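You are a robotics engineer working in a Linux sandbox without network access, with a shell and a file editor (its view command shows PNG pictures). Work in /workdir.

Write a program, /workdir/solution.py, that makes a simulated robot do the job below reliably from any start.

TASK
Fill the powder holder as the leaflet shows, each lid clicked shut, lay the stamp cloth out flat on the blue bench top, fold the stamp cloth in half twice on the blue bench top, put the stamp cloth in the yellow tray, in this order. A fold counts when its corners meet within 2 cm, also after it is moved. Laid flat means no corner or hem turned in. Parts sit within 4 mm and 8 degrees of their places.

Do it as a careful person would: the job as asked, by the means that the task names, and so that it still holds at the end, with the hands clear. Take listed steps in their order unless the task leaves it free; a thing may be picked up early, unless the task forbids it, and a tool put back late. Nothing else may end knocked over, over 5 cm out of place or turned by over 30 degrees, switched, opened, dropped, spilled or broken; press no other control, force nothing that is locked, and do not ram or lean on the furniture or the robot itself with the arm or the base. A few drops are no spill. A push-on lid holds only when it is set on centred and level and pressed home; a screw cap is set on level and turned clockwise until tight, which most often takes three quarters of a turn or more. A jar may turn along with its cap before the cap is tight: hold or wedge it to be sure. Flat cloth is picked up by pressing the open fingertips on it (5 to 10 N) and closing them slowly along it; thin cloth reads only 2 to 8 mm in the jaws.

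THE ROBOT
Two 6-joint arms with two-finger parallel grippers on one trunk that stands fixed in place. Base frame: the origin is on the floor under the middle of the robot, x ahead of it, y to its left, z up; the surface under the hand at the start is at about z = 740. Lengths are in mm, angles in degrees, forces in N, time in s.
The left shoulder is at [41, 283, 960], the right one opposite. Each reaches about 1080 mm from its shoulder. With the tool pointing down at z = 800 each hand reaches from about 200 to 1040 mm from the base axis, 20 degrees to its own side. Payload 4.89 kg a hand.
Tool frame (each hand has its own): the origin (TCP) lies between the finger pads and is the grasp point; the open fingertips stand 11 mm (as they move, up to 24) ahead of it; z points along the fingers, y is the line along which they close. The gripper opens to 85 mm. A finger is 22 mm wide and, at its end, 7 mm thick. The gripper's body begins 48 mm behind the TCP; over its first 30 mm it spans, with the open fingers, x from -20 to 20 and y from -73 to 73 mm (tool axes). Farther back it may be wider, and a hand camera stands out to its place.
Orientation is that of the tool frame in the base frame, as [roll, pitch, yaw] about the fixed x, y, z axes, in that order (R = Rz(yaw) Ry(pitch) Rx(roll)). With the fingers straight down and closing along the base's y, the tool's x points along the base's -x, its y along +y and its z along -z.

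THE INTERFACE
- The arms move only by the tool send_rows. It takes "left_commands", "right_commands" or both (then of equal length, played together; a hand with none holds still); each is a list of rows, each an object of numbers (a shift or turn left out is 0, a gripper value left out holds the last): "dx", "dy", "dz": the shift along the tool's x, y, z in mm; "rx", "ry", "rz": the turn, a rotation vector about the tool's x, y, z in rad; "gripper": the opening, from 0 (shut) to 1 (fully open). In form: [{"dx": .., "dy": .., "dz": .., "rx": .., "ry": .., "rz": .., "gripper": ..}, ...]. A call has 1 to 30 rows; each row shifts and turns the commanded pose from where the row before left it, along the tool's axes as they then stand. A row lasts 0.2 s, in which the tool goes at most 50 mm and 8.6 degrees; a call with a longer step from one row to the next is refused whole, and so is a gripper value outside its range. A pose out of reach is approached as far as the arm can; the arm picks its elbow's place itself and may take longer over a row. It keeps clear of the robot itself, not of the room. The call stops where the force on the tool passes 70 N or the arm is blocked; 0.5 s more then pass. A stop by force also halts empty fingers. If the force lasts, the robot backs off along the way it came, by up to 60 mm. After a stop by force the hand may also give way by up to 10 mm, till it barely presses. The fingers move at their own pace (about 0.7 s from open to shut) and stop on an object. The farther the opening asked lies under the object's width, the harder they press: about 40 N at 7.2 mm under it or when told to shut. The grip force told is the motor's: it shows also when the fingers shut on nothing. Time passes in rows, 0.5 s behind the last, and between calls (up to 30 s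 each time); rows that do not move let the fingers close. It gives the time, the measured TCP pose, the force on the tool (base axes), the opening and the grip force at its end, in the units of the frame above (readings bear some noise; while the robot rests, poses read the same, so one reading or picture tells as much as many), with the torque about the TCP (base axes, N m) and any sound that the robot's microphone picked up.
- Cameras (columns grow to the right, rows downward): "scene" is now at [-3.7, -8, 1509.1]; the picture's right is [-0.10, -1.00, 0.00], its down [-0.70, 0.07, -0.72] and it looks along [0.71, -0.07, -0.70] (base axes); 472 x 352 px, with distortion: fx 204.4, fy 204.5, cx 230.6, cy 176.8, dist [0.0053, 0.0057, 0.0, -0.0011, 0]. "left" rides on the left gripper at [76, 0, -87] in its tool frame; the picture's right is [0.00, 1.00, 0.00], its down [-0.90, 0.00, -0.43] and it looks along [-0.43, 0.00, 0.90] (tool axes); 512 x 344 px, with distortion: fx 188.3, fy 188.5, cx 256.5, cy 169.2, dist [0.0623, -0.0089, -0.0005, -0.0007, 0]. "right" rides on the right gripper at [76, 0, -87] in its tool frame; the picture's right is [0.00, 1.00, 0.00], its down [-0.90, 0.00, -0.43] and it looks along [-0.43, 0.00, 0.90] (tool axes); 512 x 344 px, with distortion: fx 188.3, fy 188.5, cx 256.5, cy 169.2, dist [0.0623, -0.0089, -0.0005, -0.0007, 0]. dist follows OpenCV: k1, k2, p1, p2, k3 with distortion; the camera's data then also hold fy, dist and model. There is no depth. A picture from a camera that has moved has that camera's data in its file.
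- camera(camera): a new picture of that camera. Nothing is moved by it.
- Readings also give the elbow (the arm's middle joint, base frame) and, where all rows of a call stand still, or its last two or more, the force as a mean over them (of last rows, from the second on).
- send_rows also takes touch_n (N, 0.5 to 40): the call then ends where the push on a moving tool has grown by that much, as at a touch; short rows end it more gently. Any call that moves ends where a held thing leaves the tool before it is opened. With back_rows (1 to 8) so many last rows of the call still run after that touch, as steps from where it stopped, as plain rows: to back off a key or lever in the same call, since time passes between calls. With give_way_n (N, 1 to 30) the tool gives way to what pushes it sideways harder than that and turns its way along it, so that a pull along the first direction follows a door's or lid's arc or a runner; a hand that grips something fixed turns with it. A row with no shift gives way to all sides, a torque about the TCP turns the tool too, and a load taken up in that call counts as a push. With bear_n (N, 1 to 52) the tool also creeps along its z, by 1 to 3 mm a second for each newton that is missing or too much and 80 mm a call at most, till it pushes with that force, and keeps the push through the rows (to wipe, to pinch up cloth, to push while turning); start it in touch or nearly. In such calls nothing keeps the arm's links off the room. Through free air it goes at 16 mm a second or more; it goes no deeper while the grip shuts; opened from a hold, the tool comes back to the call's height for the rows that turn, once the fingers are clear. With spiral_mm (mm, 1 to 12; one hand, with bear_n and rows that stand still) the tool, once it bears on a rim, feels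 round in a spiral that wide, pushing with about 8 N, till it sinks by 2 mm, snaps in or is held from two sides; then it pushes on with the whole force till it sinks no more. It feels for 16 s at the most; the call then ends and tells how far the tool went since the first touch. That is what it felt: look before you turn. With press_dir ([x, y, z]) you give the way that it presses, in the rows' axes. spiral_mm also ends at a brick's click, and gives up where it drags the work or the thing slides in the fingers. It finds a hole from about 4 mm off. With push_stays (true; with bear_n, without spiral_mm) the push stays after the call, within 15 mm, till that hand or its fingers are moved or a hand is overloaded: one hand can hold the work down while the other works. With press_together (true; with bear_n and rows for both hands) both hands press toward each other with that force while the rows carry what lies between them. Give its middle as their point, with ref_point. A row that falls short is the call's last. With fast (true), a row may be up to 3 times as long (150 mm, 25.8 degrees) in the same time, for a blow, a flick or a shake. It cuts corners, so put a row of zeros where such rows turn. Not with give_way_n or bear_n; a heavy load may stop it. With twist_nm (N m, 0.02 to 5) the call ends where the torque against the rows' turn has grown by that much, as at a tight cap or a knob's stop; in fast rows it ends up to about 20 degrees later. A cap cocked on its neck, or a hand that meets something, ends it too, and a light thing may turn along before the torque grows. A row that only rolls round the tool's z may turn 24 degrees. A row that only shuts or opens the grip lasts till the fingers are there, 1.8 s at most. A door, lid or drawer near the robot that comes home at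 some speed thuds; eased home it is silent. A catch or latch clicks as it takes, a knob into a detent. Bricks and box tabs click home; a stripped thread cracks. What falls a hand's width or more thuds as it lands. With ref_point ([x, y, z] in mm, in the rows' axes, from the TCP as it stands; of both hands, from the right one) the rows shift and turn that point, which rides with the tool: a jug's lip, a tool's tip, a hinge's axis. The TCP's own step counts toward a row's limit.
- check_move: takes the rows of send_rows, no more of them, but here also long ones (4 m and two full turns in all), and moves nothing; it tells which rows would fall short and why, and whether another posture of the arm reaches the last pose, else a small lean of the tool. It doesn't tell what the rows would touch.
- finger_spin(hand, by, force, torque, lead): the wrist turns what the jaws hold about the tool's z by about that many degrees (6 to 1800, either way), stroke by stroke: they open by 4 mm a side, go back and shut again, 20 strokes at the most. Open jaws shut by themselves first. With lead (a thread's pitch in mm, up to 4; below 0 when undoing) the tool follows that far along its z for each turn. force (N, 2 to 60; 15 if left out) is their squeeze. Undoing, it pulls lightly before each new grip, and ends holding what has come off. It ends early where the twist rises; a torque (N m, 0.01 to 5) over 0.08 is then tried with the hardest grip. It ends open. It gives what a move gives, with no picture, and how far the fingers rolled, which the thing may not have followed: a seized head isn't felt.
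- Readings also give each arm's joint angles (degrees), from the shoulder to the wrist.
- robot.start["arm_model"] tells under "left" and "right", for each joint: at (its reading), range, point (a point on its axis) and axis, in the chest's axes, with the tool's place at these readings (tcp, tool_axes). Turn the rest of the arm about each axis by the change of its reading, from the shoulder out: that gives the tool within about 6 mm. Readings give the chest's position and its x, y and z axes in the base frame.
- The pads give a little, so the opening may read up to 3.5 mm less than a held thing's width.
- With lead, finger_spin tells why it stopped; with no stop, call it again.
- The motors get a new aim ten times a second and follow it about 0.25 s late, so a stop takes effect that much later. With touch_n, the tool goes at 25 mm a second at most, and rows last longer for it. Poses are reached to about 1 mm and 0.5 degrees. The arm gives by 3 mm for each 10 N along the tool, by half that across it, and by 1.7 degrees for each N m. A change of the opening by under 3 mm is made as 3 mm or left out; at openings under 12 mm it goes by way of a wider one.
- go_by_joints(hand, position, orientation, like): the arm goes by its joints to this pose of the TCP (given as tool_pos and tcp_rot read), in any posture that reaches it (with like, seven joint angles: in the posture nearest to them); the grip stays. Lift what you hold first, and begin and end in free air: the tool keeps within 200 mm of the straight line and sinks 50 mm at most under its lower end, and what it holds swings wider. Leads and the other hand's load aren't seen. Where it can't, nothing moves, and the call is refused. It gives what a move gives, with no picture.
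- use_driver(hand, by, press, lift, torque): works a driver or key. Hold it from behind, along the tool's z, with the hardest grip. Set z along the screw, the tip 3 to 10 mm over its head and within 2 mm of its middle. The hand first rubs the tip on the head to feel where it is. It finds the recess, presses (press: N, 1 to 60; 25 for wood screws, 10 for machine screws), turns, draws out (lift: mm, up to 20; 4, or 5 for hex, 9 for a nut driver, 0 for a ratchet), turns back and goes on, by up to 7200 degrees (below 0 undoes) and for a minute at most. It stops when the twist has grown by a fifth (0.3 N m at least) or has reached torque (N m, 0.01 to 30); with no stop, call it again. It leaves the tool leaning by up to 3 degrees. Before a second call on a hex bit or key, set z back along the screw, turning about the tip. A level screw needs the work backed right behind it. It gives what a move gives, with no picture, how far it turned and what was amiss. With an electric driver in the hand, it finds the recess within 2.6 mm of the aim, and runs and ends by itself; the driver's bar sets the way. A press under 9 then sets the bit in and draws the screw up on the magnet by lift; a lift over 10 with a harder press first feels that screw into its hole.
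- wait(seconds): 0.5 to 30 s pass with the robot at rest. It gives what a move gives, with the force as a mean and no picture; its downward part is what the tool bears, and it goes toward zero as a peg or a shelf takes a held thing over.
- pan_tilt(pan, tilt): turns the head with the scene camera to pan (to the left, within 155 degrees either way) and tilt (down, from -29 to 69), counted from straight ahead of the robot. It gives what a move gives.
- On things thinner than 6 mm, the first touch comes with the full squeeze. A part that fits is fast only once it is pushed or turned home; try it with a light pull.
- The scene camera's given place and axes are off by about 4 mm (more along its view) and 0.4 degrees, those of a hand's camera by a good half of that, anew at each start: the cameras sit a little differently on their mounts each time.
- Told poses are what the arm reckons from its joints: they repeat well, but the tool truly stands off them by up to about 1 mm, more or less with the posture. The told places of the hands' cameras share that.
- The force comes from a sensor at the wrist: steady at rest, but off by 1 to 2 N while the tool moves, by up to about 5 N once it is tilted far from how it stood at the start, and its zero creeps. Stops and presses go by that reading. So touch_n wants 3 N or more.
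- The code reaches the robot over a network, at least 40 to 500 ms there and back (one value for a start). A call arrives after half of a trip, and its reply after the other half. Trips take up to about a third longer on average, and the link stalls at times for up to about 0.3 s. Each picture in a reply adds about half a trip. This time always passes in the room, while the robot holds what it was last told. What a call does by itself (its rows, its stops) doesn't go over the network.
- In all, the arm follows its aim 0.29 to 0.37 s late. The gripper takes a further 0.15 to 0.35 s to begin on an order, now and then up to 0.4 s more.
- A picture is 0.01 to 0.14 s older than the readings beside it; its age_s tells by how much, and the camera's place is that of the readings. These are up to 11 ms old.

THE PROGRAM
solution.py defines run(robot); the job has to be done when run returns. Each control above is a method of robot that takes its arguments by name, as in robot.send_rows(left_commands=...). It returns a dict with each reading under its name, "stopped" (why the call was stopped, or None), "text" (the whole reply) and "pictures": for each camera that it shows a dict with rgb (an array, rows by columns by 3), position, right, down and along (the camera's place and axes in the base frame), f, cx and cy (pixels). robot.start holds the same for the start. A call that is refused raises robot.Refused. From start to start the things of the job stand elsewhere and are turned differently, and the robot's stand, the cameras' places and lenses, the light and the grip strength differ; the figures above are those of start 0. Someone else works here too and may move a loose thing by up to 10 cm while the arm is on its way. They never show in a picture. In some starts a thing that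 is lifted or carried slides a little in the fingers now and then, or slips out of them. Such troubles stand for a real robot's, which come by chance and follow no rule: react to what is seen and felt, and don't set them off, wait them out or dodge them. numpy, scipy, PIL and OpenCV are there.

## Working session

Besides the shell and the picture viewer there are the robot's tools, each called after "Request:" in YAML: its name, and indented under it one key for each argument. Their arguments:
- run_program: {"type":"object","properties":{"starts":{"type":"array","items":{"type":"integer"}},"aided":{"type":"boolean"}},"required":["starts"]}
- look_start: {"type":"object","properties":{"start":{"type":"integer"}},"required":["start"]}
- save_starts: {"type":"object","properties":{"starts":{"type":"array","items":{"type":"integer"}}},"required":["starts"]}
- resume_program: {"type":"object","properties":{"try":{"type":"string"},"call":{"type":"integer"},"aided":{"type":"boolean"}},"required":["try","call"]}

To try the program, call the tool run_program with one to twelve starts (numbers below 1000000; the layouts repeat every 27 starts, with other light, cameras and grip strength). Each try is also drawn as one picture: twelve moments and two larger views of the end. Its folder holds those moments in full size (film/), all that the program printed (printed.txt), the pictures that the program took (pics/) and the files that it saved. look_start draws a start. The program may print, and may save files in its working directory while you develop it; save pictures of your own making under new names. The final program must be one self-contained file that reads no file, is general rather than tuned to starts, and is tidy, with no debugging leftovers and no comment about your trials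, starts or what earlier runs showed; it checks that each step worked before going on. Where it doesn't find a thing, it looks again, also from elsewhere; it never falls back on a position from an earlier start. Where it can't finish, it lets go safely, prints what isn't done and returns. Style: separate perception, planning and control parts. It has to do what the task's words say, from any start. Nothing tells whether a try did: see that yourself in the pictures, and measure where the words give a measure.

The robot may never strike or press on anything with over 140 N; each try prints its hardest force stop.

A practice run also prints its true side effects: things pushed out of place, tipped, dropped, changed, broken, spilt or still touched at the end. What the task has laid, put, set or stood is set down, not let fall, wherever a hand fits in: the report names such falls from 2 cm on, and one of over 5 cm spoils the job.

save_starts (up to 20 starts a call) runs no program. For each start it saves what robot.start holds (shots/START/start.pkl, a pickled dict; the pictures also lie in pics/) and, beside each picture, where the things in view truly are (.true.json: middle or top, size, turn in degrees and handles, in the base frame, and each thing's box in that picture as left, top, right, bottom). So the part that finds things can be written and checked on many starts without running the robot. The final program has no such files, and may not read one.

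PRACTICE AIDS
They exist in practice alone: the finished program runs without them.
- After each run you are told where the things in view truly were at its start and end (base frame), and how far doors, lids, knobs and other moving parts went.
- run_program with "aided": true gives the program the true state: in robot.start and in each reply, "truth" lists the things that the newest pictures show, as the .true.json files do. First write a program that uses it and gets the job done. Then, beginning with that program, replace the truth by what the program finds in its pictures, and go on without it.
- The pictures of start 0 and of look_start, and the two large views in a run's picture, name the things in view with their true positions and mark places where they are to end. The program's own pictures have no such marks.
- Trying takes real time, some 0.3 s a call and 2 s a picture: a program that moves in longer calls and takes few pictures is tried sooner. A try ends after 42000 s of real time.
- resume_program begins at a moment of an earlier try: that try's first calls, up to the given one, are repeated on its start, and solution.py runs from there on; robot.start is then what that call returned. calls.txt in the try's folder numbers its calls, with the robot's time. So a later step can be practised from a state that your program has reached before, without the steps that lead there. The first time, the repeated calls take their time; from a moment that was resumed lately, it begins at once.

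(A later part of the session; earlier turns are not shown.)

```bash
cd /workdir; ls; ls dev src tmp | head -150; wc -l src/*.py
```

```text
dev
pics
runs
shots
solution.py
src
start0
tmp
dev:
base0.py
body0.py
bot1.py
build.sh
cam0.py
clothlib.py
dbg.py
devlib.py
devtail.py
dry.sh
e1.py
e10.py
e2.py
e3.py
e4.py
e5.py
e6.py
e7.py
e8.py
e9.py
ed.py
f1.py
g_cloth_015.py.txt
kin.py
lab.py
mock0.py
mock1.py
mock2.py
mock3.py
sim.py
simcloth.py
trace.py
trace2.py

src:
a_geometry.py
b_view.py
c1_parts_sight.py
c2_cloth_sight.py
c3_world.py
d1_space.py
d2_parts_plan.py
d3_cloth_plan.py
e_body.py
f_holder.py
g_cloth.py
h_main.py

tmp:
a.png
b.png
c1.py
c2.py
c3.py
c4.py
c5.py
d8.py
layouts.json
lib.py
map.py
mont.py
o1.txt
p1.py
p2.py
p3.py
p4.py
p5.py
pin.sh
q.py
q1.py
q2.py
q3.py
show.sh
topview.py
truth.py
v.py
w.py
  160 src/a_geometry.py
   88 src/b_view.py
  208 src/c1_parts_sight.py
  105 src/c2_cloth_sight.py
   60 src/c3_world.py
   64 src/d1_space.py
  210 src/d2_parts_plan.py
  121 src/d3_cloth_plan.py
  107 src/e_body.py
  219 src/f_holder.py
  309 src/g_cloth.py
   39 src/h_main.py
 1690 total
```

```bash
cd /workdir; cat src/g_cloth.py; cat src/d3_cloth_plan.py
```

```text
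# ======================================================================================
# Control: the cloth. It is slid about under pressing fingertips, and taken by its faces
# where it stands out over the bench's front edge; only an untidy cloth is pinched.
# ======================================================================================

SHEET_OVERHANG = 20.0  # a single layer would droop if it stood out farther
PACK_OVERHANG = 27.0
EDGE_GAP = 4.0
LAYER = 1.15
SHORT = 2.0  # a hem that is let go falls this much farther than it stood out of the fingers
SLACK = 10.0
FACE_YAW = {hand: -90.0 * SIDE[hand] for hand in HANDS}


class ClothWork:
    """Lays the cloth flat, folds it twice and puts it in the tray."""

    def __init__(self, body, world):
        self.body, self.world = body, world
        self.line = plan_line(world, self.blocks())
        self.near = world.heap.centre
        self.folds = None  # None until the cloth has lain flat
        self.hems_face = 0.0  # the way in which the hems of the first fold face
        self.lays = 0
        self.chance = np.random.default_rng(0)

    def blocks(self):
        return [block for block in self.world.blocks() if block is not self.world.heap]

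    def view_from_above(self, place):
        hand = 'left' if place[1] > -70 else 'right'
        pose = np.array([max(place[0] - 10, self.world.front + 85), place[1], 1040, 0, 0, 0])
        self.body.go_alone(hand, drawn_in(hand, pose), self.blocks(), OPEN)
        return self.body.look(hand)

    def look(self):
        """Looks down on the cloth, following it until it shows whole."""
        world = self.world
        for _ in range(4):
            view = self.view_from_above(self.near)
            cloth = Cloth.seen_in(view, self.near)
            if cloth is None:
                survey(self.body, world, ['cloth'])
                self.near = world.heap.centre if world.heap else self.near
                continue
            edge = find_front(view, world.front - EDGE_ROUNDING)
            world.front = world.front if edge is None else edge + EDGE_ROUNDING
            moved, self.near = np.linalg.norm(cloth.centre - self.near), cloth.centre
            if cloth.whole or moved < 25:
                return cloth
        raise Trouble('the cloth is not to be seen')

    def layers(self, hand):
        return round(self.body.width(hand) / LAYER)

    def touch_down(self, poses, opening):
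        """Brings the fingertips to just over the bench, from where they bear down."""
        goals = {hand: self.body.parked(hand) for hand in HANDS} | {h: shifted(pose, dz=75) for h, pose in poses.items()}
        self.body.travel(goals, self.blocks(), opening, 835)
        self.body.go({h: [shifted(pose, dz=z) for z in (45, 22, 11, 6)] for h, pose in poses.items()}, step=32)

    def rise(self, hands):
        self.body.go({hand: [shifted(self.body.pose(hand), dz=z) for z in (12, 24, 40, 80)] for hand in hands})

    def shove(self, cloth, point, goal, turn=0.0):
        """Slides and turns the whole cloth under one hand so that `point` comes to `goal`."""
        inside = np.array([self.world.front + 48, -np.inf])
        end = np.maximum(goal + turned(np.maximum(cloth.centre, inside) - point, turn), inside)
        opening = 70 if cloth.spread > 0.4 else 50
        plan = plan_shove(point + turned(end - goal, -turn), end, turn, opening, self.blocks())
        if plan is None:
            raise Trouble('the cloth is out of reach')
        hand, poses = plan
        self.touch_down({hand: poses[0]}, opening)
        self.body.grip([hand], before=3, bear_n=5)
        self.body.go({hand: self.body.pose(hand) + poses[1] - poses[0]}, step=10, swing=7, bear_n=5)
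        self.rise([hand])
        self.near = goal + turned(cloth.centre - point, turn)
        self.hems_face += turn

    def tow(self, cloth, point, goal, turn, span):
        """Draws a single layer along under both hands, by the ends of the hem whose middle is `point`."""
        body = self.body
        places = np.array([[46, span / 2 - 28], [46, 28 - span / 2]])
        starts, ends = ({hand: np.array([*place, BENCH_Z + tip_ahead(0), yaw, 0, 0]) for hand, place in zip(HANDS, pair)}
                        for pair, yaw in ((point + turned(places, -turn), -turn), (goal + places, 0)))
        self.touch_down(starts, 0)
        body.grip(HANDS, before=3, bear_n=4)
        starts = {hand: body.pose(hand) for hand in HANDS}
        ends = {hand: shifted(pose, dz=starts[hand][2] - pose[2]) for hand, pose in ends.items()}
        body.go(swing(starts, ends, 4), step=8, swing=5, bear_n=4)
        self.rise(HANDS)
        self.near = goal + turned(cloth.centre - point, turn)

    def offer(self, cloth, ends):
        """Slides the side between these ends squarely over the front edge; gives the cloth and the ends there."""
        sheet = not self.folds
        overhang = SHEET_OVERHANG if sheet else PACK_OVERHANG
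        y = np.clip(ends[:, 1].mean(), self.line - 50, self.line + 50) if sheet else self.line
        for _ in range(3):
            move = cloth, ends.mean(0), np.array([self.world.front - overhang, y]), wrap(-90 - bearing(ends[1] - ends[0]))
            if sheet:
                self.tow(*move, np.linalg.norm(ends[1] - ends[0]))
            else:
                self.shove(*move)
            cloth = self.look()
            if self.folds is None:
                ends = cloth.overhang(self.world.front)
            else:
                ends = cloth.side(cloth.side_facing([-1, 0]))
            if ends is None or np.linalg.norm(ends[1] - ends[0]) < (190 if sheet else 100):
                break
            y = np.clip(ends[:, 1].mean(), self.line - 50, self.line + 50)
            if np.abs(ends[:, 0] + overhang - self.world.front).max() < 5.5:
                return cloth, ends
        raise Trouble('the cloth does not slide to the edge')

    def take(self, places, splay=0.0):
        """Grips the overhanging cloth by its faces at these y; gives the fingertips' points and their pitch."""
        body = self.body
        tips = {hand: np.array([self.world.front - EDGE_GAP, y, BENCH_Z + 2]) for hand, y in places.items()}

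        def way_in(hand, pitch):
            steps = ((70, 130, 20), (60, 60, pitch - 15), (48, 8, pitch), (24, 0, pitch), (6, 0, pitch), (0, 0, pitch))
            return np.array([tip_pose(tips[hand] + [-x, 0, z], p, FACE_YAW[hand], splay) for x, z, p in steps])

        pitch = first_reachable(tips, (65, 58, 50), way_in)
        body.travel({hand: way_in(hand, pitch)[0] if hand in tips else body.parked(hand) for hand in HANDS}, self.blocks(), 50)
        body.go({hand: way_in(hand, pitch)[1:] for hand in tips}, step=40, swing=12)
        body.grip(tips, 0)
        if not all(0 < self.layers(hand) < 12 for hand in tips):
            body.grip(tips, 40)
            body.go({hand: [shifted(body.pose(hand), dx=-45, dz=z) for z in (0, 125)] for hand in tips})
            raise Trouble('the fingers missed the cloth')
        return tips, pitch

    def let_go(self, hands):
        """Opens a little and draws the fingers off the hem, which then falls flat."""
        self.body.grip(hands, 16)
        poses = {hand: self.body.pose(hand) for hand in hands}
        self.body.go({hand: [shifted(pose, *(-axes_of(pose)[:, 2] * back)) for back in (12, 24, 36, 90)]
                      for hand, pose in poses.items()})

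    def trail(self, yaws, span, length):
        """Lifts the cloth till it hangs by that length, and lays it down by drawing it in over the front edge."""
        body, front, far = self.body, self.world.front, length + 8

        def poses(hand, steps, pitch):
            y = self.line + SIDE[hand] * span / 2
            return np.array([tip_pose([front + x, y, BENCH_Z + z], pitch, yaws[hand]) for x, z in steps])

        def move(*steps, **options):
            pitch = first_reachable(HANDS, (0, 10, 20, 30, 40), lambda hand, pitch: poses(hand, steps, pitch))
            arrived = body.go({hand: poses(hand, steps, pitch) for hand in HANDS}, **options)
            return arrived and all(self.layers(hand) for hand in HANDS)

        top = max(length, 250) + 50
        body.go(swing({hand: body.pose(hand) for hand in HANDS}, {h: poses(h, [(45, 150)], 0)[0] for h in HANDS}), step=30)
        holding = move((45, top), step=35)
        if holding:
            span = min(span + 100, CLOTH_SIZE[0])
            move((45, top), step=4, touch_n=4)
            span = body.pose('left')[1] - body.pose('right')[1] - 6
            holding = move((-35, top - 15), (-35, 80), step=35)
        for _ in range(2):
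            if move(*([(40, 45)] if holding else [(45, top), (90, top / 2)]), step=35):
                break
        for _ in range(2):
            if move((far - 22, 25), (far, 8), step=24):
                break
        self.near = np.array([front + 25 + length / 2, self.line])
        self.lays += 1

    def lay_by_pinch(self, pinches, opening):
        """Pinches the cloth at two points and lays it out from them; tells whether any were within reach."""
        body = self.body
        plan = plan_lift(pinches, opening, self.world.front, self.blocks())
        if plan is None:
            return False
        pinch, poses = plan
        self.touch_down(poses, opening)
        closing = [{'dx': 0.1 * (-1) ** k, 'gripper': width / OPEN}
                   for k, width in enumerate(np.arange(opening - 5, 13, -5))]
        body.send(dict.fromkeys(HANDS, [{'dz': 0.0}] * 4 + closing + [{'gripper': 0.0}, {'dz': 0.0}]), bear_n=7)
        holding = all(self.layers(hand) for hand in HANDS)
        if holding:
            across = pinch.points[0] - pinch.points[1]
            body.go({hand: [shifted(body.pose(hand), dz=z) for z in (15, 35, 60)] for hand in HANDS})
            self.trail({hand: poses[hand][3] + wrap(90 - bearing(across)) for hand in HANDS},
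                       np.clip(np.linalg.norm(across) - 10, 150, 260), pinch.length)
        body.grip(HANDS, opening, before=3, bear_n=5)
        if holding:
            body.go({hand: wiped(hand, body.pose(hand), opening) for hand in HANDS}, step=6, bear_n=5)
        self.rise(HANDS)
        return True

    def lay_by_hem(self, cloth, ends):
        """Takes a hem that faces the robot by its faces, and lays the cloth out from it."""
        length = length_from(ends)
        cloth, ends = self.offer(cloth, ends)
        tips, pitch = self.take({hand: end[1] - 17 * SIDE[hand] for hand, end in zip(HANDS, ends)})
        self.body.go({hand: [tip_pose(tips[hand] + [x, 0, z], share * pitch, FACE_YAW[hand])
                             for x, z, share in ((0, 25, 0.9), (20, 100, 0.4))] for hand in HANDS}, step=30)
        self.trail(FACE_YAW, tips['left'][1] - tips['right'][1], length - SHEET_OVERHANG - 1)
        self.let_go(HANDS)

    def spread_out(self, cloth):
        """Does the most promising thing toward a flat cloth."""
        front = self.world.front
        opening = self.chance.choice([38, 44, 52]) if self.lays > 2 else 44
        hems = []
        for flaw, first, last in cloth.hems():
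            facing = abs(wrap(bearing(cloth.outline[last] - cloth.outline[first]) - 90))
            if flaw < 26:
                hems.append((flaw + 15 * (facing < 45) - 8 * (facing > 150) + self.chance.uniform(0, 3 * self.lays),
                             facing, first, last))
        if cloth.overhang(front) is not None and not (hems and min(hems)[1] > 130 and cloth.spread > 0.9):
            self.shove(cloth, cloth.centre, cloth.centre + [35, 0])
        elif hems:
            _, facing, first, last = min(hems)
            ends = cloth.outline[[first, last]]
            if facing > 130 and ends[:, 0].mean() < front + 130:
                self.lay_by_hem(cloth, ends)
            elif not self.lay_by_pinch(hem_pinches(cloth, first, last, opening), opening):
                self.bring_near(cloth, ends.mean(0))
        elif not self.lay_by_pinch(heap_pinches(cloth, opening), opening):
            self.bring_near(cloth, cloth.centre)

    def bring_near(self, cloth, point):
        """Slides a point of the cloth to where both hands reach it, or turns the cloth if it is there already."""
        shift = np.array([self.world.front + 25 - cloth.outline[:, 0].min(), np.clip(self.line - point[1], -170, 170)])
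        self.shove(cloth, cloth.centre, cloth.centre + shift, 0 if np.linalg.norm(shift) > 30 else 50)

    def fold(self, cloth, side):
        """Carries that side of the cloth over to the opposite one."""
        cloth, near = self.offer(cloth, cloth.side(side))
        far = cloth.side(cloth.side_facing([1, 0]))[::-1]
        splay = np.clip((185 - (near[0, 1] - near[1, 1])) / 5, 0, 14)
        tips, pitch = self.take({hand: end[1] - 18 * SIDE[hand] for hand, end in zip(HANDS, near)}, splay)
        goals = {hand: at_height(end + (tips[hand][:2] - start) * [-1, 1] - [SHORT, 0], BENCH_Z + 10)
                 for hand, start, end in zip(HANDS, near, far)}

        def path(hand, last_pitch):
            angles = np.arange(15, 181, 15)
            points = arc(tips[hand], goals[hand], 0.42 * (goals[hand] - tips[hand])[0], angles)
            pitches = np.interp(angles, [0, 90, 180], [pitch, last_pitch, last_pitch])
            return np.array([tip_pose(p, a, FACE_YAW[hand], splay) for p, a in zip(points, pitches)])

        last_pitch = first_reachable(HANDS, (0, 10, 20, 30), path)
        self.body.go({hand: path(hand, last_pitch) for hand in HANDS}, step=18)
        self.let_go(HANDS)
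        self.near = far.mean(0) - [(far - near)[:, 0].mean() / 4, 0]

    def sight_tray(self):
        tray = find_tray([self.view_from_above(self.world.tray.centre)], self.world.grid)
        if tray is None or tray.half.min() < 92:
            raise Trouble('the tray is not where it was')
        self.world.tray = tray

    def stow(self, cloth, side):
        """Takes the folded cloth by a side at which its hems lie, and lays it in the tray."""
        body, hand = self.body, 'right'
        self.sight_tray()
        cloth, ends = self.offer(cloth, cloth.side(side))
        tips, pitch = self.take({hand: ends[:, 1].mean()})
        tip, tray = tips[hand], self.world.tray
        length = cloth.side(cloth.side_facing([1, 0]))[:, 0].mean() - tip[0]
        angles = np.array([15, 30, 50, 70, 90])
        points = arc(tip, tip + [1.8 * length, 0, 0], 0.95 * length, angles)
        lifted = [tip_pose(point, pitch * (1 - angle / 90), FACE_YAW[hand]) for point, angle in zip(points, angles)]
        body.go({hand: lifted + [shifted(lifted[-1], dz=50)]}, step=18)
        turn = (tray.turn + 45) % 90 - 45
        ahead = at_height(heading(turn), 0)
        end = at_height(tray.centre - turned(cloth.centre - tip[:2], turn), BENCH_Z + 15)
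        angles = np.array([90, 80, 65, 50, 35, 20, 10, 0])
        points = [end + ahead * length + UP * (length + 35), *arc(end, end + 2 * ahead * length, length - 8, angles)]

        def path(hand, first_pitch):
            pitches = np.interp([90, *angles], [0, 90], [20, first_pitch])
            return np.array([tip_pose(point, pitch, FACE_YAW[hand], turn=turn) for point, pitch in zip(points, pitches)])

        poses = path(hand, first_reachable([hand], (0, 10, 20, 30), path))
        if body.go({hand: poses[0]}, step=22):
            body.go({hand: poses[1:]}, step=14)
        self.let_go([hand])
        self.near = tray.centre

    def advance(self):
        """Looks how far the cloth has come and takes the next step; tells whether it lies folded in the tray."""
        cloth = self.look()
        if cloth.is_flat() and (self.folds == 0 or cloth.outline[:, 0].min() > self.world.front - 4):
            self.folds, self.hems_face = 0, 0.0
            self.fold(cloth, cloth.side_facing([-1, 0]))
        elif self.folds in (0, 1) and cloth.is_folded(1, SLACK):
            self.folds = 1
            self.fold(cloth, cloth.side_facing([-1, 0.5], (1, 3)))
        elif self.folds in (1, 2) and cloth.is_folded(2, SLACK):
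            self.folds = 2
            if self.world.tray.gap(cloth.outline).max() < 0:
                return True
            self.stow(cloth, cloth.side_facing(heading(self.hems_face)))
        elif cloth.is_flat():
            self.shove(cloth, cloth.centre, cloth.centre + [self.world.front + 8 - cloth.outline[:, 0].min(), 0])
        else:
            self.folds = None
            self.spread_out(cloth)
        return False


# ======================================================================================
# Planning: the cloth.
# ======================================================================================

# `points` and `closings` (the bearings along which the fingers close) are the left hand's, then the right hand's;
# `length` is how far the cloth will hang down from them.
Pinch = collections.namedtuple('Pinch', 'cost points closings swerves length')


def plan_line(world, blocks):
    """The y at which there is most room to lay the cloth out."""
    lines = CLOTH_LINE + np.arange(-90, 130, 10)
    area = plan_grid((world.front, -165), (world.front + CLOTH_SIZE[0] + 20, 166), 15.0).reshape(-1, 2)
    room = [min(block.gap(area + [0, line]).min() for block in blocks) for line in lines]
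    return lines[np.argmax(np.minimum(room, 15) - 0.15 * np.abs(lines - CLOTH_LINE))]


def length_from(ends):
    """How far the cloth extends from the hem between these ends."""
    return CLOTH_SIZE[int(np.linalg.norm(ends[1] - ends[0]) > CLOTH_SIZE.mean())]


def hem_pinches(cloth, first, last, opening):
    """Pinches at a hem's ends. They close across it, as closing along it would have to stretch it."""
    ends = cloth.outline[[first, last]]
    angles = np.clip([cloth.wedge(index, 55)[0] for index in (first, last)], 60, 92)
    sides = bearing(ends[1] - ends[0]) + np.array([angles[0], 180 - angles[1]])
    points = ends + heading(sides) * (opening / 2 + 10) + heading(sides + [-90, 90]) * 13
    return [Pinch(cost, points[::way], sides[::way], (0, 15, -15), length_from(ends) - opening - 8)
            for cost, way in ((0, -1), (40, 1))]


def heap_pinches(cloth, opening):
    """Pinches at pairs of a crumpled cloth's points that may be the ends of a hem."""
    pinches = []
    for (first, first_flaw), (second, second_flaw) in itertools.permutations(cloth.points(), 2):
        ends = cloth.outline[[first, second]]
        across = (cloth.outline - ends[0]) @ left_of(unit(ends[1] - ends[0]))
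        inward = np.array([cloth.wedge(index, 32)[1] for index in (first, second)])
        if 120 < np.linalg.norm(ends[1] - ends[0]) < 310:
            cost = 0.6 * (first_flaw + second_flaw + min(across.max(), -across.min()))
            pinches.append(Pinch(cost, ends + inward * (opening / 2 + 2), bearing(inward) + 90,
                                 (0, 20, -20, 40, -40, 65, -65, 90), CLOTH_SIZE[1] - 20))
    return sorted(pinches, key=lambda pinch: pinch.cost)[:16]


def pinch_poses(hand, point, closings, turn, opening, blocks):
    """Poses with the fingertips on the bench at that point, from which the hand can turn that far, with costs."""
    number, flip, lean = (a.ravel() for a in np.meshgrid(range(len(closings)), (-90, 90), (0, 10, -10, 20, -20, 30, -30)))
    lowest = np.stack([11.0 * np.sign(lean), 0 * lean, np.full(lean.shape, tip_ahead(opening))], -1)
    poses = unwound(hand, pose_with(lowest, at_height(point, BENCH_Z), closings[number] + flip, lean))
    stretch, roll = arm_posture(hand, shifted(poses, dz=75))[:2]
    good = within_reach(hand, poses, 3) & within_reach(hand, shifted(poses, dz=75), 3)
    good &= (clearance(hand, poses, opening + 6, blocks) > 2) & (np.abs(poses[:, 3] + turn + 15 * SIDE[hand]) < 150)
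    costs = np.abs(lean) + 0.4 * np.abs(closings[number] - closings[0]) + 0.04 * np.abs(roll) + 0.2 * (stretch - 780).clip(0)
    order = [k for k in np.argsort(costs) if good[k]][:12]
    return poses[order], costs[order]


def plan_lift(pinches, opening, front, blocks):
    """The best of the pinches that both hands can make at once, and their poses; or None."""
    plans = []
    for pinch in pinches:
        turn = wrap(90 - bearing(pinch.points[0] - pinch.points[1]))
        (left, left_costs), (right, right_costs) = (
            pinch_poses(hand, point, closing + np.array(pinch.swerves), turn, opening, blocks)
            for hand, point, closing in zip(HANDS, pinch.points, pinch.closings))
        if len(left) and len(right) and abs(turn) < 120 and pinch.points[:, 0].min() > front + 6:
            apart = np.minimum(*(hands_apart(left[:, None] * upright, right[None] * upright, opening)
                                 for upright in (1, [1, 1, 1, 1, 0, 0])))
            costs = left_costs[:, None] + right_costs + 0.3 * np.maximum(60 - apart, 0) + 1e4 * (apart < 22)
            i, j = np.unravel_index(costs.argmin(), costs.shape)
            plans.append((pinch.cost + 0.3 * costs[i, j] + 0.25 * abs(turn), pinch, {'left': left[i], 'right': right[j]}))
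    best = min(plans, key=lambda plan: plan[0], default=[np.inf])
    return best[1:] if best[0] < 1e3 else None


def swing(starts, ends, count=8):
    """Paths on which both hands turn about the point between them, drawn back as far as their reach demands."""
    shares = np.linspace(0, 1, count + 1)[1:, None]
    paths = {hand: starts[hand] + (unwound(hand, ends[hand]) - starts[hand]) * shares for hand in HANDS}
    middle = (paths['left'] + paths['right'])[:, :2] / 2
    first, last = ((poses['left'] - poses['right'])[:2] / 2 for poses in (starts, ends))
    half = turned(first, wrap(bearing(last) - bearing(first)) * shares[:, 0])
    half *= 1 + (np.linalg.norm(last) / np.linalg.norm(first) - 1) * shares
    backs = np.arange(0, 120, 5)[:, None, None] * np.eye(6)[0]
    paths = {hand: np.hstack([middle + SIDE[hand] * half, paths[hand][:, 2:]]) - backs for hand in HANDS}
    least = np.all([within_reach(hand, paths[hand]) for hand in HANDS], 0).argmax(0)
    return {hand: paths[hand][least, np.arange(count)] for hand in HANDS}


def wiped(hand, pose, opening):
    """Where fingers that have opened on the cloth go to draw out the pleat that they leave."""
    way = unit(axes_of(pose)[:2, 1])
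    return shifted(pose, *(way * np.sign(way @ [1, SIDE[hand]]) * opening / 2 + [2, 6 * SIDE[hand]]))


def plan_shove(press, end, turn, opening, blocks):
    """A hand and its two poses for sliding the cloth by a point that it presses on; None if there are none."""
    plans = []
    for hand, offset, lean in itertools.product(HANDS, (0, 45, -45, 90, -90), (0, 15, -15, 30, -30)):
        yaws = offset - 15 * SIDE[hand] + np.array([-turn, turn]) / 2
        poses = pose_with([11.0 * np.sign(lean), 0, tip_ahead(opening)], at_height([press, end], BENCH_Z), yaws, lean)
        path = traced([shifted(poses[0], dz=75), *poses, shifted(poses[1], dz=80)])
        if within_reach(hand, path, 3).all() and clearance(hand, path, opening, blocks).min() > 4:
            plans.append((arm_posture(hand, path)[0].max() + abs(offset) + 10 * abs(lean), hand, poses))
    return min(plans, key=lambda plan: plan[0])[1:] if plans else None


def first_reachable(hands, options, poses_of, spare=8.0):
    """The first option whose poses, given by poses_of(hand, option), these hands can all reach."""
    return next((option for option in options if all(within_reach(hand, poses_of(hand, option), spare).all()
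                                                     for hand in hands)), options[-1])


def arc(start, end, height, angles):
    """Points of half an ellipse that rises from start and comes down at end."""
    angles = np.radians(angles)[:, None]
    return start + (end - start) * (1 - np.cos(angles)) / 2 + UP * height * np.sin(angles)
```

```bash
cd /workdir; cat src/a_geometry.py src/b_view.py src/c2_cloth_sight.py src/c3_world.py
```

```text
import collections
import itertools

import cv2
import numpy as np
from scipy import ndimage, optimize
from scipy.spatial.transform import Rotation

# ======================================================================================
# Geometry. A pose is [x, y, z, yaw, lean, cant]: at zero angles the fingers point down
# and close along y, with the camera on the robot's side; a negative lean swings the
# fingertips toward the camera's side.
# ======================================================================================

HANDS = ('left', 'right')
SIDE = {'left': 1.0, 'right': -1.0}
UP = np.array([0.0, 0.0, 1.0])
FINGERS_DOWN = np.diag([-1.0, 1.0, -1.0])
OPEN = 85.0


def unit(v):
    return np.asarray(v, float) / max(np.linalg.norm(v), 1e-9)


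def wrap(degrees):
    return (degrees + 180.0) % 360.0 - 180.0


def heading(degrees):
    a = np.radians(degrees)
    return np.stack([np.cos(a), np.sin(a)], -1)


def bearing(v):
    v = np.asarray(v)
    return np.degrees(np.arctan2(v[..., 1], v[..., 0]))


def left_of(v):
    return np.stack([-v[..., 1], v[..., 0]], -1)


def turned(v, degrees):
    way = heading(degrees)
    return np.asarray(v) * way[..., :1] + left_of(np.asarray(v)) * way[..., 1:]


def at_height(xy, z):
    xy = np.asarray(xy, float)[..., :2]
    return np.concatenate([xy, np.broadcast_to(np.asarray(z, float)[..., None], xy.shape[:-1] + (1,))], -1)


def axes_of(pose):
    """The tool's axes (as columns) for one pose or an array of poses."""
    angles = np.asarray(pose, float)[..., 3:] * [1, -1, 1]
    rotation = Rotation.from_euler('ZYX', angles.reshape(-1, 3), degrees=True).as_matrix()
    return (rotation @ FINGERS_DOWN).reshape(angles.shape[:-1] + (3, 3))


def pose_from(position, axes):
    angles = Rotation.from_matrix(axes @ FINGERS_DOWN).as_euler('ZYX', degrees=True)
    return np.concatenate([position, angles * [1, -1, 1]])


def pose_with(local, world, yaw, lean=0.0, cant=0.0):
    """The pose that brings the tool's point `local` to the point `world`."""
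    angles = np.stack(np.broadcast_arrays(yaw, lean, cant), -1).astype(float)
    axes = axes_of(np.concatenate([np.zeros_like(angles), angles], -1))
    position = world - (axes @ np.asarray(local, float)[..., None])[..., 0]
    return np.concatenate(np.broadcast_arrays(position, angles), -1)


def tip_pose(tip, pitch, yaw, lean=0.0, turn=0.0):
    """The pose with the shut fingertips at `tip`, pitched ahead from (yaw, lean), then turned about the vertical."""
    axes = axes_of([0, 0, 0, turn, pitch, 0]) @ FINGERS_DOWN @ axes_of([0, 0, 0, yaw, lean, 0])
    return pose_from(np.asarray(tip, float) - tip_ahead(0) * axes[:, 2], axes)


def shifted(pose, dx=0.0, dy=0.0, dz=0.0):
    return np.asarray(pose, float) + [dx, dy, dz, 0, 0, 0]


def tip_ahead(opening):
    """How far the fingertips stand ahead of the TCP."""
    return float(np.interp(opening, [0, 15, 30, 45, 60, 72, 85], [23.9, 24.1, 23.2, 21.6, 18.6, 15.3, 10.7]))


def arm_posture(hand, pose):
    """Stretch of the arm (mm), roll of its last joint, bearing of its plane, and its two wrist points."""
    pose = np.asarray(pose, float)
    axes = axes_of(pose)
    shoulder = np.array([60.0, 420.0 * SIDE[hand], 960.0])
    outer = pose[..., :3] - 242.0 * axes[..., 2]
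    span = outer - shoulder
    aside = np.arcsin(np.minimum(1.0, 134.0 / np.hypot(span[..., 0], span[..., 1])))
    plane = bearing(span) + SIDE[hand] * np.degrees(aside)
    link = np.cross(axes[..., 2], at_height(heading(plane + 90), 0.0))
    link /= np.linalg.norm(link, axis=-1, keepdims=True)
    inner = outer - 100.0 * link
    ahead = ((inner - shoulder)[..., :2] * heading(plane)).sum(-1)
    roll = np.degrees(np.arctan2((np.cross(link, axes[..., 0]) * axes[..., 2]).sum(-1),
                                 -(link * axes[..., 0]).sum(-1)))
    return np.hypot(ahead, inner[..., 2] - shoulder[2]), roll, plane, inner, outer


def unwound(hand, pose):
    """The same pose, its yaw counted so that going between two such poses keeps the roll in range."""
    pose = np.array(pose, float)
    _, roll, plane, _, _ = arm_posture(hand, pose)
    pose[..., 3] = roll + plane + wrap(pose[..., 3] - roll - plane)
    return pose


def wrist_bend(hand, pose):
    """The reading of the first wrist joint, which grows as the fingers point ahead close to the robot."""
    stretch, _, plane, inner, outer = arm_posture(hand, pose)
    chord = np.arccos(np.clip((inner[..., 2] - 960.0) / stretch, -1, 1))
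    forearm = chord + np.arccos(np.clip((stretch ** 2 + 392.0 ** 2 - 425.0 ** 2) / (2 * 392.0 * stretch), -1, 1))
    link = outer - inner
    return np.degrees(forearm + np.arctan2(link[..., 2], (link[..., :2] * heading(plane)).sum(-1)))


def within_reach(hand, pose, spare=0.0):
    stretch, roll, _, _, _ = arm_posture(hand, pose)
    return (stretch < 808.0 - spare) & (np.abs(roll) < 170.0 - spare / 3) & (wrist_bend(hand, pose) < 265.0)


class Block:
    """Something that stands on the bench: an upright box with rounded corners."""

    def __init__(self, centre, top, half=(0.0, 0.0), turn=0.0, radius=0.0):
        self.centre, self.top, self.turn, self.radius = np.array(centre[:2], float), top, turn, radius
        self.half = np.array(half, float)

    def at(self, local):
        """Where points given along and across the box lie."""
        return self.centre + turned(np.asarray(local, float), self.turn)

    def gap(self, points):
        """Distance from the outline, seen from above."""
        beyond = np.abs(turned(np.asarray(points)[..., :2] - self.centre, -self.turn)) - self.half
        return np.linalg.norm(np.maximum(beyond, 0), axis=-1) + np.minimum(beyond.max(-1), 0) - self.radius

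    def distance(self, points):
        return np.hypot(np.maximum(self.gap(points), 0), np.maximum(points[..., 2] - self.top, 0))


class Heap(Block):
    """A block with the convex outline of some points."""

    def __init__(self, points, top):
        super().__init__(points.mean(0), top)
        hull = cv2.approxPolyDP(cv2.convexHull(np.float32(points)), 3.0, True)[:, 0]
        outward = heading(bearing(np.roll(hull, -1, 0) - hull) - 90)
        self.outward = outward * np.sign(outward[0] @ (hull[0] - self.centre))
        self.limits = (self.outward * hull).sum(1)

    def gap(self, points):
        return (np.asarray(points)[..., :2] @ self.outward.T - self.limits).max(-1)


# ======================================================================================
# Perception: pictures. A colour is (log red/green, log blue/green, log brightness), all
# counted from the bench's blue in the same picture, which takes out light and colour cast.
# ======================================================================================

BENCH_Z = 740.0
GREY = (0.14, -0.12)
COLOURS = {  # hue, the share of it that glare may leave, and the range of brightness
    'blue': ((0.0, 0.0), 1.0, (-9, 9)), 'white': (GREY, 1.0, (0.15, 9)), 'paper': (GREY, 1.0, (-0.15, 9)),
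    'black': ((0.08, -0.05), 1.0, (-9, -0.6)), 'gold': ((0.3, -0.52), 0.65, (-0.2, 9)), 'teal': ((-0.62, -0.11), 0.55, (-9, 9)),
    'red': ((1.08, -0.14), 0.6, (-9, 9)), 'purple': ((0.29, 0.22), 1.0, (-9, 9)), 'violet': ((0.4, 0.38), 0.7, (-9, 9)),
    'brown': ((0.37, -0.31), 0.8, (-0.7, -0.2)), 'wood': ((0.48, -0.52), 0.8, (-9, 9)),
    'yellow': ((0.35, -1.0), 0.8, (-9, 9)), 'slate': ((0.25, -0.2), 0.0, (-9, -0.55))}
GRIPPER_OUTLINE = np.array([[0, 0.62], [0.4, 0.62], [0.46, 0.53], [0.32, 0.37], [0.32, 0.1],
                            [0.48, 0.1], [0.7, 0.33], [1.05, 0.48], [1.5, 0.78], [1.5, 1.1], [0, 1.1]])


def plan_grid(low, high, step):
    """Points of the bench's plane, as an array of rows (x) by columns (y)."""
    return np.stack(np.meshgrid(np.arange(low[0], high[0], step), np.arange(low[1], high[1], step),
                                indexing='ij'), -1)


class View:
    """A hand camera's picture with the camera's place."""

    def __init__(self, picture, cast=None, mount=None):
        u, _, vt = np.linalg.svd(np.array([picture[k] for k in ('right', 'down', 'along')], float))
        self.told = np.array(picture['position'], float), u @ vt
        self.remount(np.zeros(6) if mount is None else mount)
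        self.focal = np.array([picture['f'], picture.get('fy', picture['f'])])
        self.middle = np.array([picture['cx'], picture['cy']])
        self.lens = picture['dist']
        self.rgb = np.asarray(picture['rgb'], np.float32)
        self.clear = np.ones(self.rgb.shape[:2], np.float32)
        for mirror in (1, -1):
            cv2.fillPoly(self.clear, [np.int32(GRIPPER_OUTLINE * [mirror, 1] * self.focal + self.middle)], 0)
        logs = np.log(cv2.GaussianBlur(self.rgb, (0, 0), 0.6) + 6)
        colour = np.dstack([logs[..., 0] - logs[..., 1], logs[..., 2] - logs[..., 1], logs.mean(-1)])
        self.cast = self._commonest(colour) if cast is None else cast
        bench = (np.linalg.norm(colour[..., :2] - self.cast, axis=-1) < 0.06) & (self.clear > 0)
        level = np.percentile(colour[..., 2][bench if bench.sum() > 500 else self.clear > 0], 60)
        self.colour = colour - np.float32([*self.cast, level])
        self.likenesses = {}

    def remount(self, mount):
        """Corrects the camera's told place by a shift (mm) and a turn (degrees) in its own axes."""
        origin, axes = self.told
        self.origin = origin + mount[:3] @ axes
        self.axes = Rotation.from_rotvec(mount[3:], degrees=True).as_matrix() @ axes

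    def _commonest(self, colour):
        """The hue that covers most of the surface under the camera."""
        points = at_height(self.origin[:2] + plan_grid((0, -300), (300, 300), 4), BENCH_Z)
        hues = self.sample(colour, points)[self.sees(points)][:, :2]
        counts, first, second = np.histogram2d(*hues.T, bins=100, range=[[-1, 1], [-1, 1]])
        i, j = np.unravel_index(ndimage.gaussian_filter(counts, 1).argmax(), counts.shape)
        return np.median(hues[np.linalg.norm(hues - [first[i] + 0.01, second[j] + 0.01], axis=1) < 0.06], 0)

    def project(self, points):
        local = (np.asarray(points, float) - self.origin) @ self.axes.T
        x, y = np.moveaxis(local[..., :2] / np.maximum(local[..., 2:], 1e-3), -1, 0)
        k1, k2, p1, p2, k3 = self.lens
        r2 = np.minimum(x * x + y * y, 3.5)
        gain = 1 + r2 * (k1 + r2 * (k2 + r2 * k3))
        bent = np.stack([x * gain + 2 * p1 * x * y + p2 * (r2 + 2 * x * x),
                         y * gain + 2 * p2 * x * y + p1 * (r2 + 2 * y * y)], -1)
        return np.where(r2[..., None] < 3.5, bent * self.focal + self.middle, -1e4)

    def sample(self, image, points):
        """The values of an image of this view's size at a two-dimensional array of points."""
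        return cv2.remap(image, self.project(points).astype(np.float32), None, cv2.INTER_LINEAR)

    def sees(self, points):
        return self.sample(self.clear, points) > 0.99

    def likeness(self, name, width=0.12):
        """How much each pixel looks like the colour, from 0 to 1."""
        if (name, width) not in self.likenesses:
            hue, palest, brightness = COLOURS[name]
            wanted, seen, level = np.float32(hue) - np.float32(GREY), self.colour[..., :2] - GREY, self.colour[..., 2]
            share = np.clip(seen @ wanted / max(wanted @ wanted, 1e-6), palest, 1)
            miss = np.hypot(np.linalg.norm(seen - share[..., None] * wanted, axis=-1),
                            0.7 * (level - np.clip(level, *brightness)))
            self.likenesses[name, width] = np.float32(1 / (1 + (miss / width) ** 4))
        return self.likenesses[name, width]


# ======================================================================================
# Perception: the cloth.
# ======================================================================================

CLOTH_SIZE = np.array([298.0, 240.0])


class Cloth:
    """The cloth's outline on the bench, and the four-sided figure that fits it best.

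    The figure's corners and the outline's tips go counter-clockwise, a long side first.
    """

    def __init__(self, outline, whole):
        self.outline, self.whole = outline, whole
        moments = cv2.moments(outline)
        self.centre = np.array([moments['m10'], moments['m01']]) / moments['m00']
        self.spread = moments['m00'] / CLOTH_SIZE.prod()
        _, size, turn = cv2.minAreaRect(outline)
        self.size = np.sort(size)[::-1]
        self.turn = turn if size[0] > size[1] else turn + 90
        self.ends = [int(np.argmax(outline @ heading(self.turn + a))) for a in (225, 315, 45, 135)]
        self.tips = outline[self.ends].astype(float)
        lines = [self._side(self.ends[k], self.ends[(k + 1) % 4]) for k in range(4)]
        crossings = np.array([np.cross(lines[k - 1], lines[k]) for k in range(4)])
        self.corners = crossings[:, :2] / np.where(np.abs(crossings[:, 2:]) > 1e-6, crossings[:, 2:], 1e-6)
        self.sides = np.linalg.norm(np.roll(self.corners, -1, 0) - self.corners, axis=1)
        self.gaps = np.linalg.norm(self.corners - self.tips, axis=1)

    @classmethod
    def seen_in(cls, view, near):
        """The largest patch of the cloth's colour round that place, or None."""
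        low = np.asarray(near[:2]) - 330
        points = at_height(plan_grid(low, low + 660, 1.0), BENCH_Z + 2)
        clear = view.sample(view.clear, points)
        patch = cv2.GaussianBlur(view.sample(view.likeness('purple', 0.18), points) * clear, (0, 0), 1) > 0.5
        patch = cv2.morphologyEx(np.uint8(patch), cv2.MORPH_OPEN, np.ones((3, 3)))
        contours, _ = cv2.findContours(patch, cv2.RETR_EXTERNAL, cv2.CHAIN_APPROX_NONE)
        contour = max(contours, key=cv2.contourArea, default=None)
        if contour is None or cv2.contourArea(contour) < 4000:
            return None
        cells = contour[:, 0, ::-1]
        whole = cv2.erode(clear, np.ones((9, 9)), borderValue=0)[tuple(cells.T)].min() > 0.5
        outline = np.float32(ndimage.gaussian_filter1d(cells + low, 1.5, axis=0, mode='wrap'))
        return cls(outline if cv2.contourArea(outline, True) > 0 else outline[::-1].copy(), whole)

    def _side(self, first, last):
        """The line, as [a, b, c] of ax + by + c = 0, along the outline between two of its points."""
        count = max((last - first) % len(self.outline), 8)
        points = self.outline[(first + np.arange(count // 12, count - count // 12)) % len(self.outline)]
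        vx, vy, x, y = cv2.fitLine(points, cv2.DIST_HUBER, 1.0, 0.01, 0.01).ravel()
        return np.array([-vy, vx, vy * x - vx * y], float)

    def side(self, k):
        return self.corners[[k % 4, (k + 1) % 4]]

    def side_facing(self, way, among=range(4)):
        """The number of the figure's side that faces that way most nearly."""
        return max(among, key=lambda k: -left_of(unit(np.diff(self.side(k), axis=0)[0])) @ way)

    def is_flat(self):
        return self.spread > 0.97 and self.gaps.max() < 9 and (self.sides > np.tile(CLOTH_SIZE, 2) - 7).all()

    def is_folded(self, times, slack):
        """Whether it is as small a rectangle as a cloth that is neatly halved once or twice."""
        for shares in ((0.5, 1), (1, 0.5)) if times == 1 else ((0.5, 0.5),):
            excess = self.sides - np.tile(np.sort(CLOTH_SIZE * shares)[::-1], 2)
            if excess.max() < slack and excess.min() > -14 and self.gaps.max() < 14:
                return True
        return False

    def overhang(self, front):
        """The left and right ends of the part that stands out over the bench's edge, or None."""
        beyond = self.outline[self.outline[:, 0] < front - 4]
        return beyond[[np.argmax(beyond @ [-1, side]) for side in (1, -1)]] if len(beyond) > 60 else None

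    def wedge(self, index, reach):
        """The outline's angle at one of its points, and the way into the cloth from there."""
        ring = np.roll(self.outline, -index, 0) - self.outline[index]
        beyond = np.linalg.norm(ring, axis=1) > reach
        ahead, behind = bearing(ring[beyond.argmax()]), bearing(ring[::-1][beyond[::-1].argmax()])
        angle = (behind - ahead) % 360
        return angle, heading(ahead + angle / 2)

    def points(self):
        """Where the outline is pointed like a corner: (index, how unlike a corner) for each such place."""
        indices = np.arange(0, len(self.outline), 2)
        angles = np.array([[self.wedge(i, reach)[0] for reach in (14, 30)] for i in indices])
        mean = angles.mean(1)
        best = (mean == ndimage.minimum_filter1d(mean, 25, mode='wrap')) & (mean < 145)
        return list(zip(indices[best], np.maximum(angles[best] - [100, 95], 0).mean(1)))

    def hems(self):
        """Stretches of the outline that look like a whole hem, as (flaw, first index, last index)."""
        found = []
        for (first, first_flaw), (second, second_flaw) in itertools.permutations(self.points(), 2):
            stretch = np.roll(self.outline - self.outline[first], -first, 0)[:(second - first) % len(self.outline) + 1]
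            wave = np.abs(stretch @ left_of(unit(stretch[-1]))).max()
            short = CLOTH_SIZE - np.linalg.norm(stretch[-1])
            miss = np.maximum(short - 4, -2 * (short + 6)).clip(0).min()
            if wave < 28 and miss < 30:
                found.append((0.5 * (first_flaw + second_flaw) + 0.7 * wave + miss, first, second))
        return found


# ======================================================================================
# Perception: all that is known of the bench.
# ======================================================================================

class World:
    """Where things stand: `loose` holds the parts on the bench, `placed` those in the holder,
    and `unshut` the lids among these that have not yet clicked."""

    def __init__(self):
        self.bench = self.grid = self.front = self.holder = self.tray = self.heap = None
        self.leaflet, self.loose, self.placed, self.unshut = [], {}, [], []

    def update(self, views):
        """Takes in a survey of the bench; gives the names of the things that it does not show."""
        if self.bench is None:
            self.bench = find_bench(views)
            if self.bench is None:
                return ['bench']
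            self.grid = plan_grid(self.bench[0] + 10, self.bench[1] - 10, GRID_STEP)
            self.front = self.bench[0, 0] + EDGE_ROUNDING
        self.leaflet = find_leaflet(views, self.grid) or self.leaflet
        self.tray = find_tray(views, self.grid) or self.tray
        self.heap = find_heap(views, self.grid)
        holder = find_holder(views, self.grid, self.placed)
        self.holder = holder or self.holder
        wanted = [part for part in PARTS if part not in self.placed]
        self.loose = find_parts(views, self.grid, wanted, [b for b in (holder, self.tray, *self.leaflet[:1]) if b])
        things = {'holder': holder, 'tray': self.tray, 'cloth': self.heap}
        return [name for name in things if things[name] is None] + [p.name for p in wanted if p not in self.loose]

    def seat(self, part):
        """The middle of the part's foot when it is in its place."""
        return at_height(self.holder.at(HOLES[part.hole]), part.seat)

    def surroundings(self, without=None):
        """All that stands on the bench but the holder."""
        parts = [Block(place, BENCH_Z + part.height, radius=part.width / 2 + 1)
                 for part, place in self.loose.items() if part != without]
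        return parts + self.leaflet + [block for block in (self.tray, self.heap) if block]

    def contents(self, without=None):
        """The parts in the holder, but for those that share a hole with the part `without`."""
        return [Block(self.seat(part), part.seat + part.height + 1, radius=max(part.width / 2, part.disc + 1))
                for part in self.placed if without is None or part.hole != without.hole]

    def blocks(self, without=None):
        return self.surroundings(without) + self.contents(without) + [self.holder] * bool(self.holder)

    def room(self, blocks):
        """A function that gives, for points, their distances from these blocks and from the bench's edges."""
        gaps = np.min([block.gap(self.grid) for block in blocks], 0)

        def room_at(points):
            cells = np.rint((points - self.grid[0, 0]) / GRID_STEP).astype(int).clip(0, np.array(gaps.shape) - 1)
            edges = np.minimum(points - self.bench[0], self.bench[1] - points).min(-1) - 10
            return np.stack([gaps[cells[..., 0], cells[..., 1]], edges], -1)

        return room_at
```

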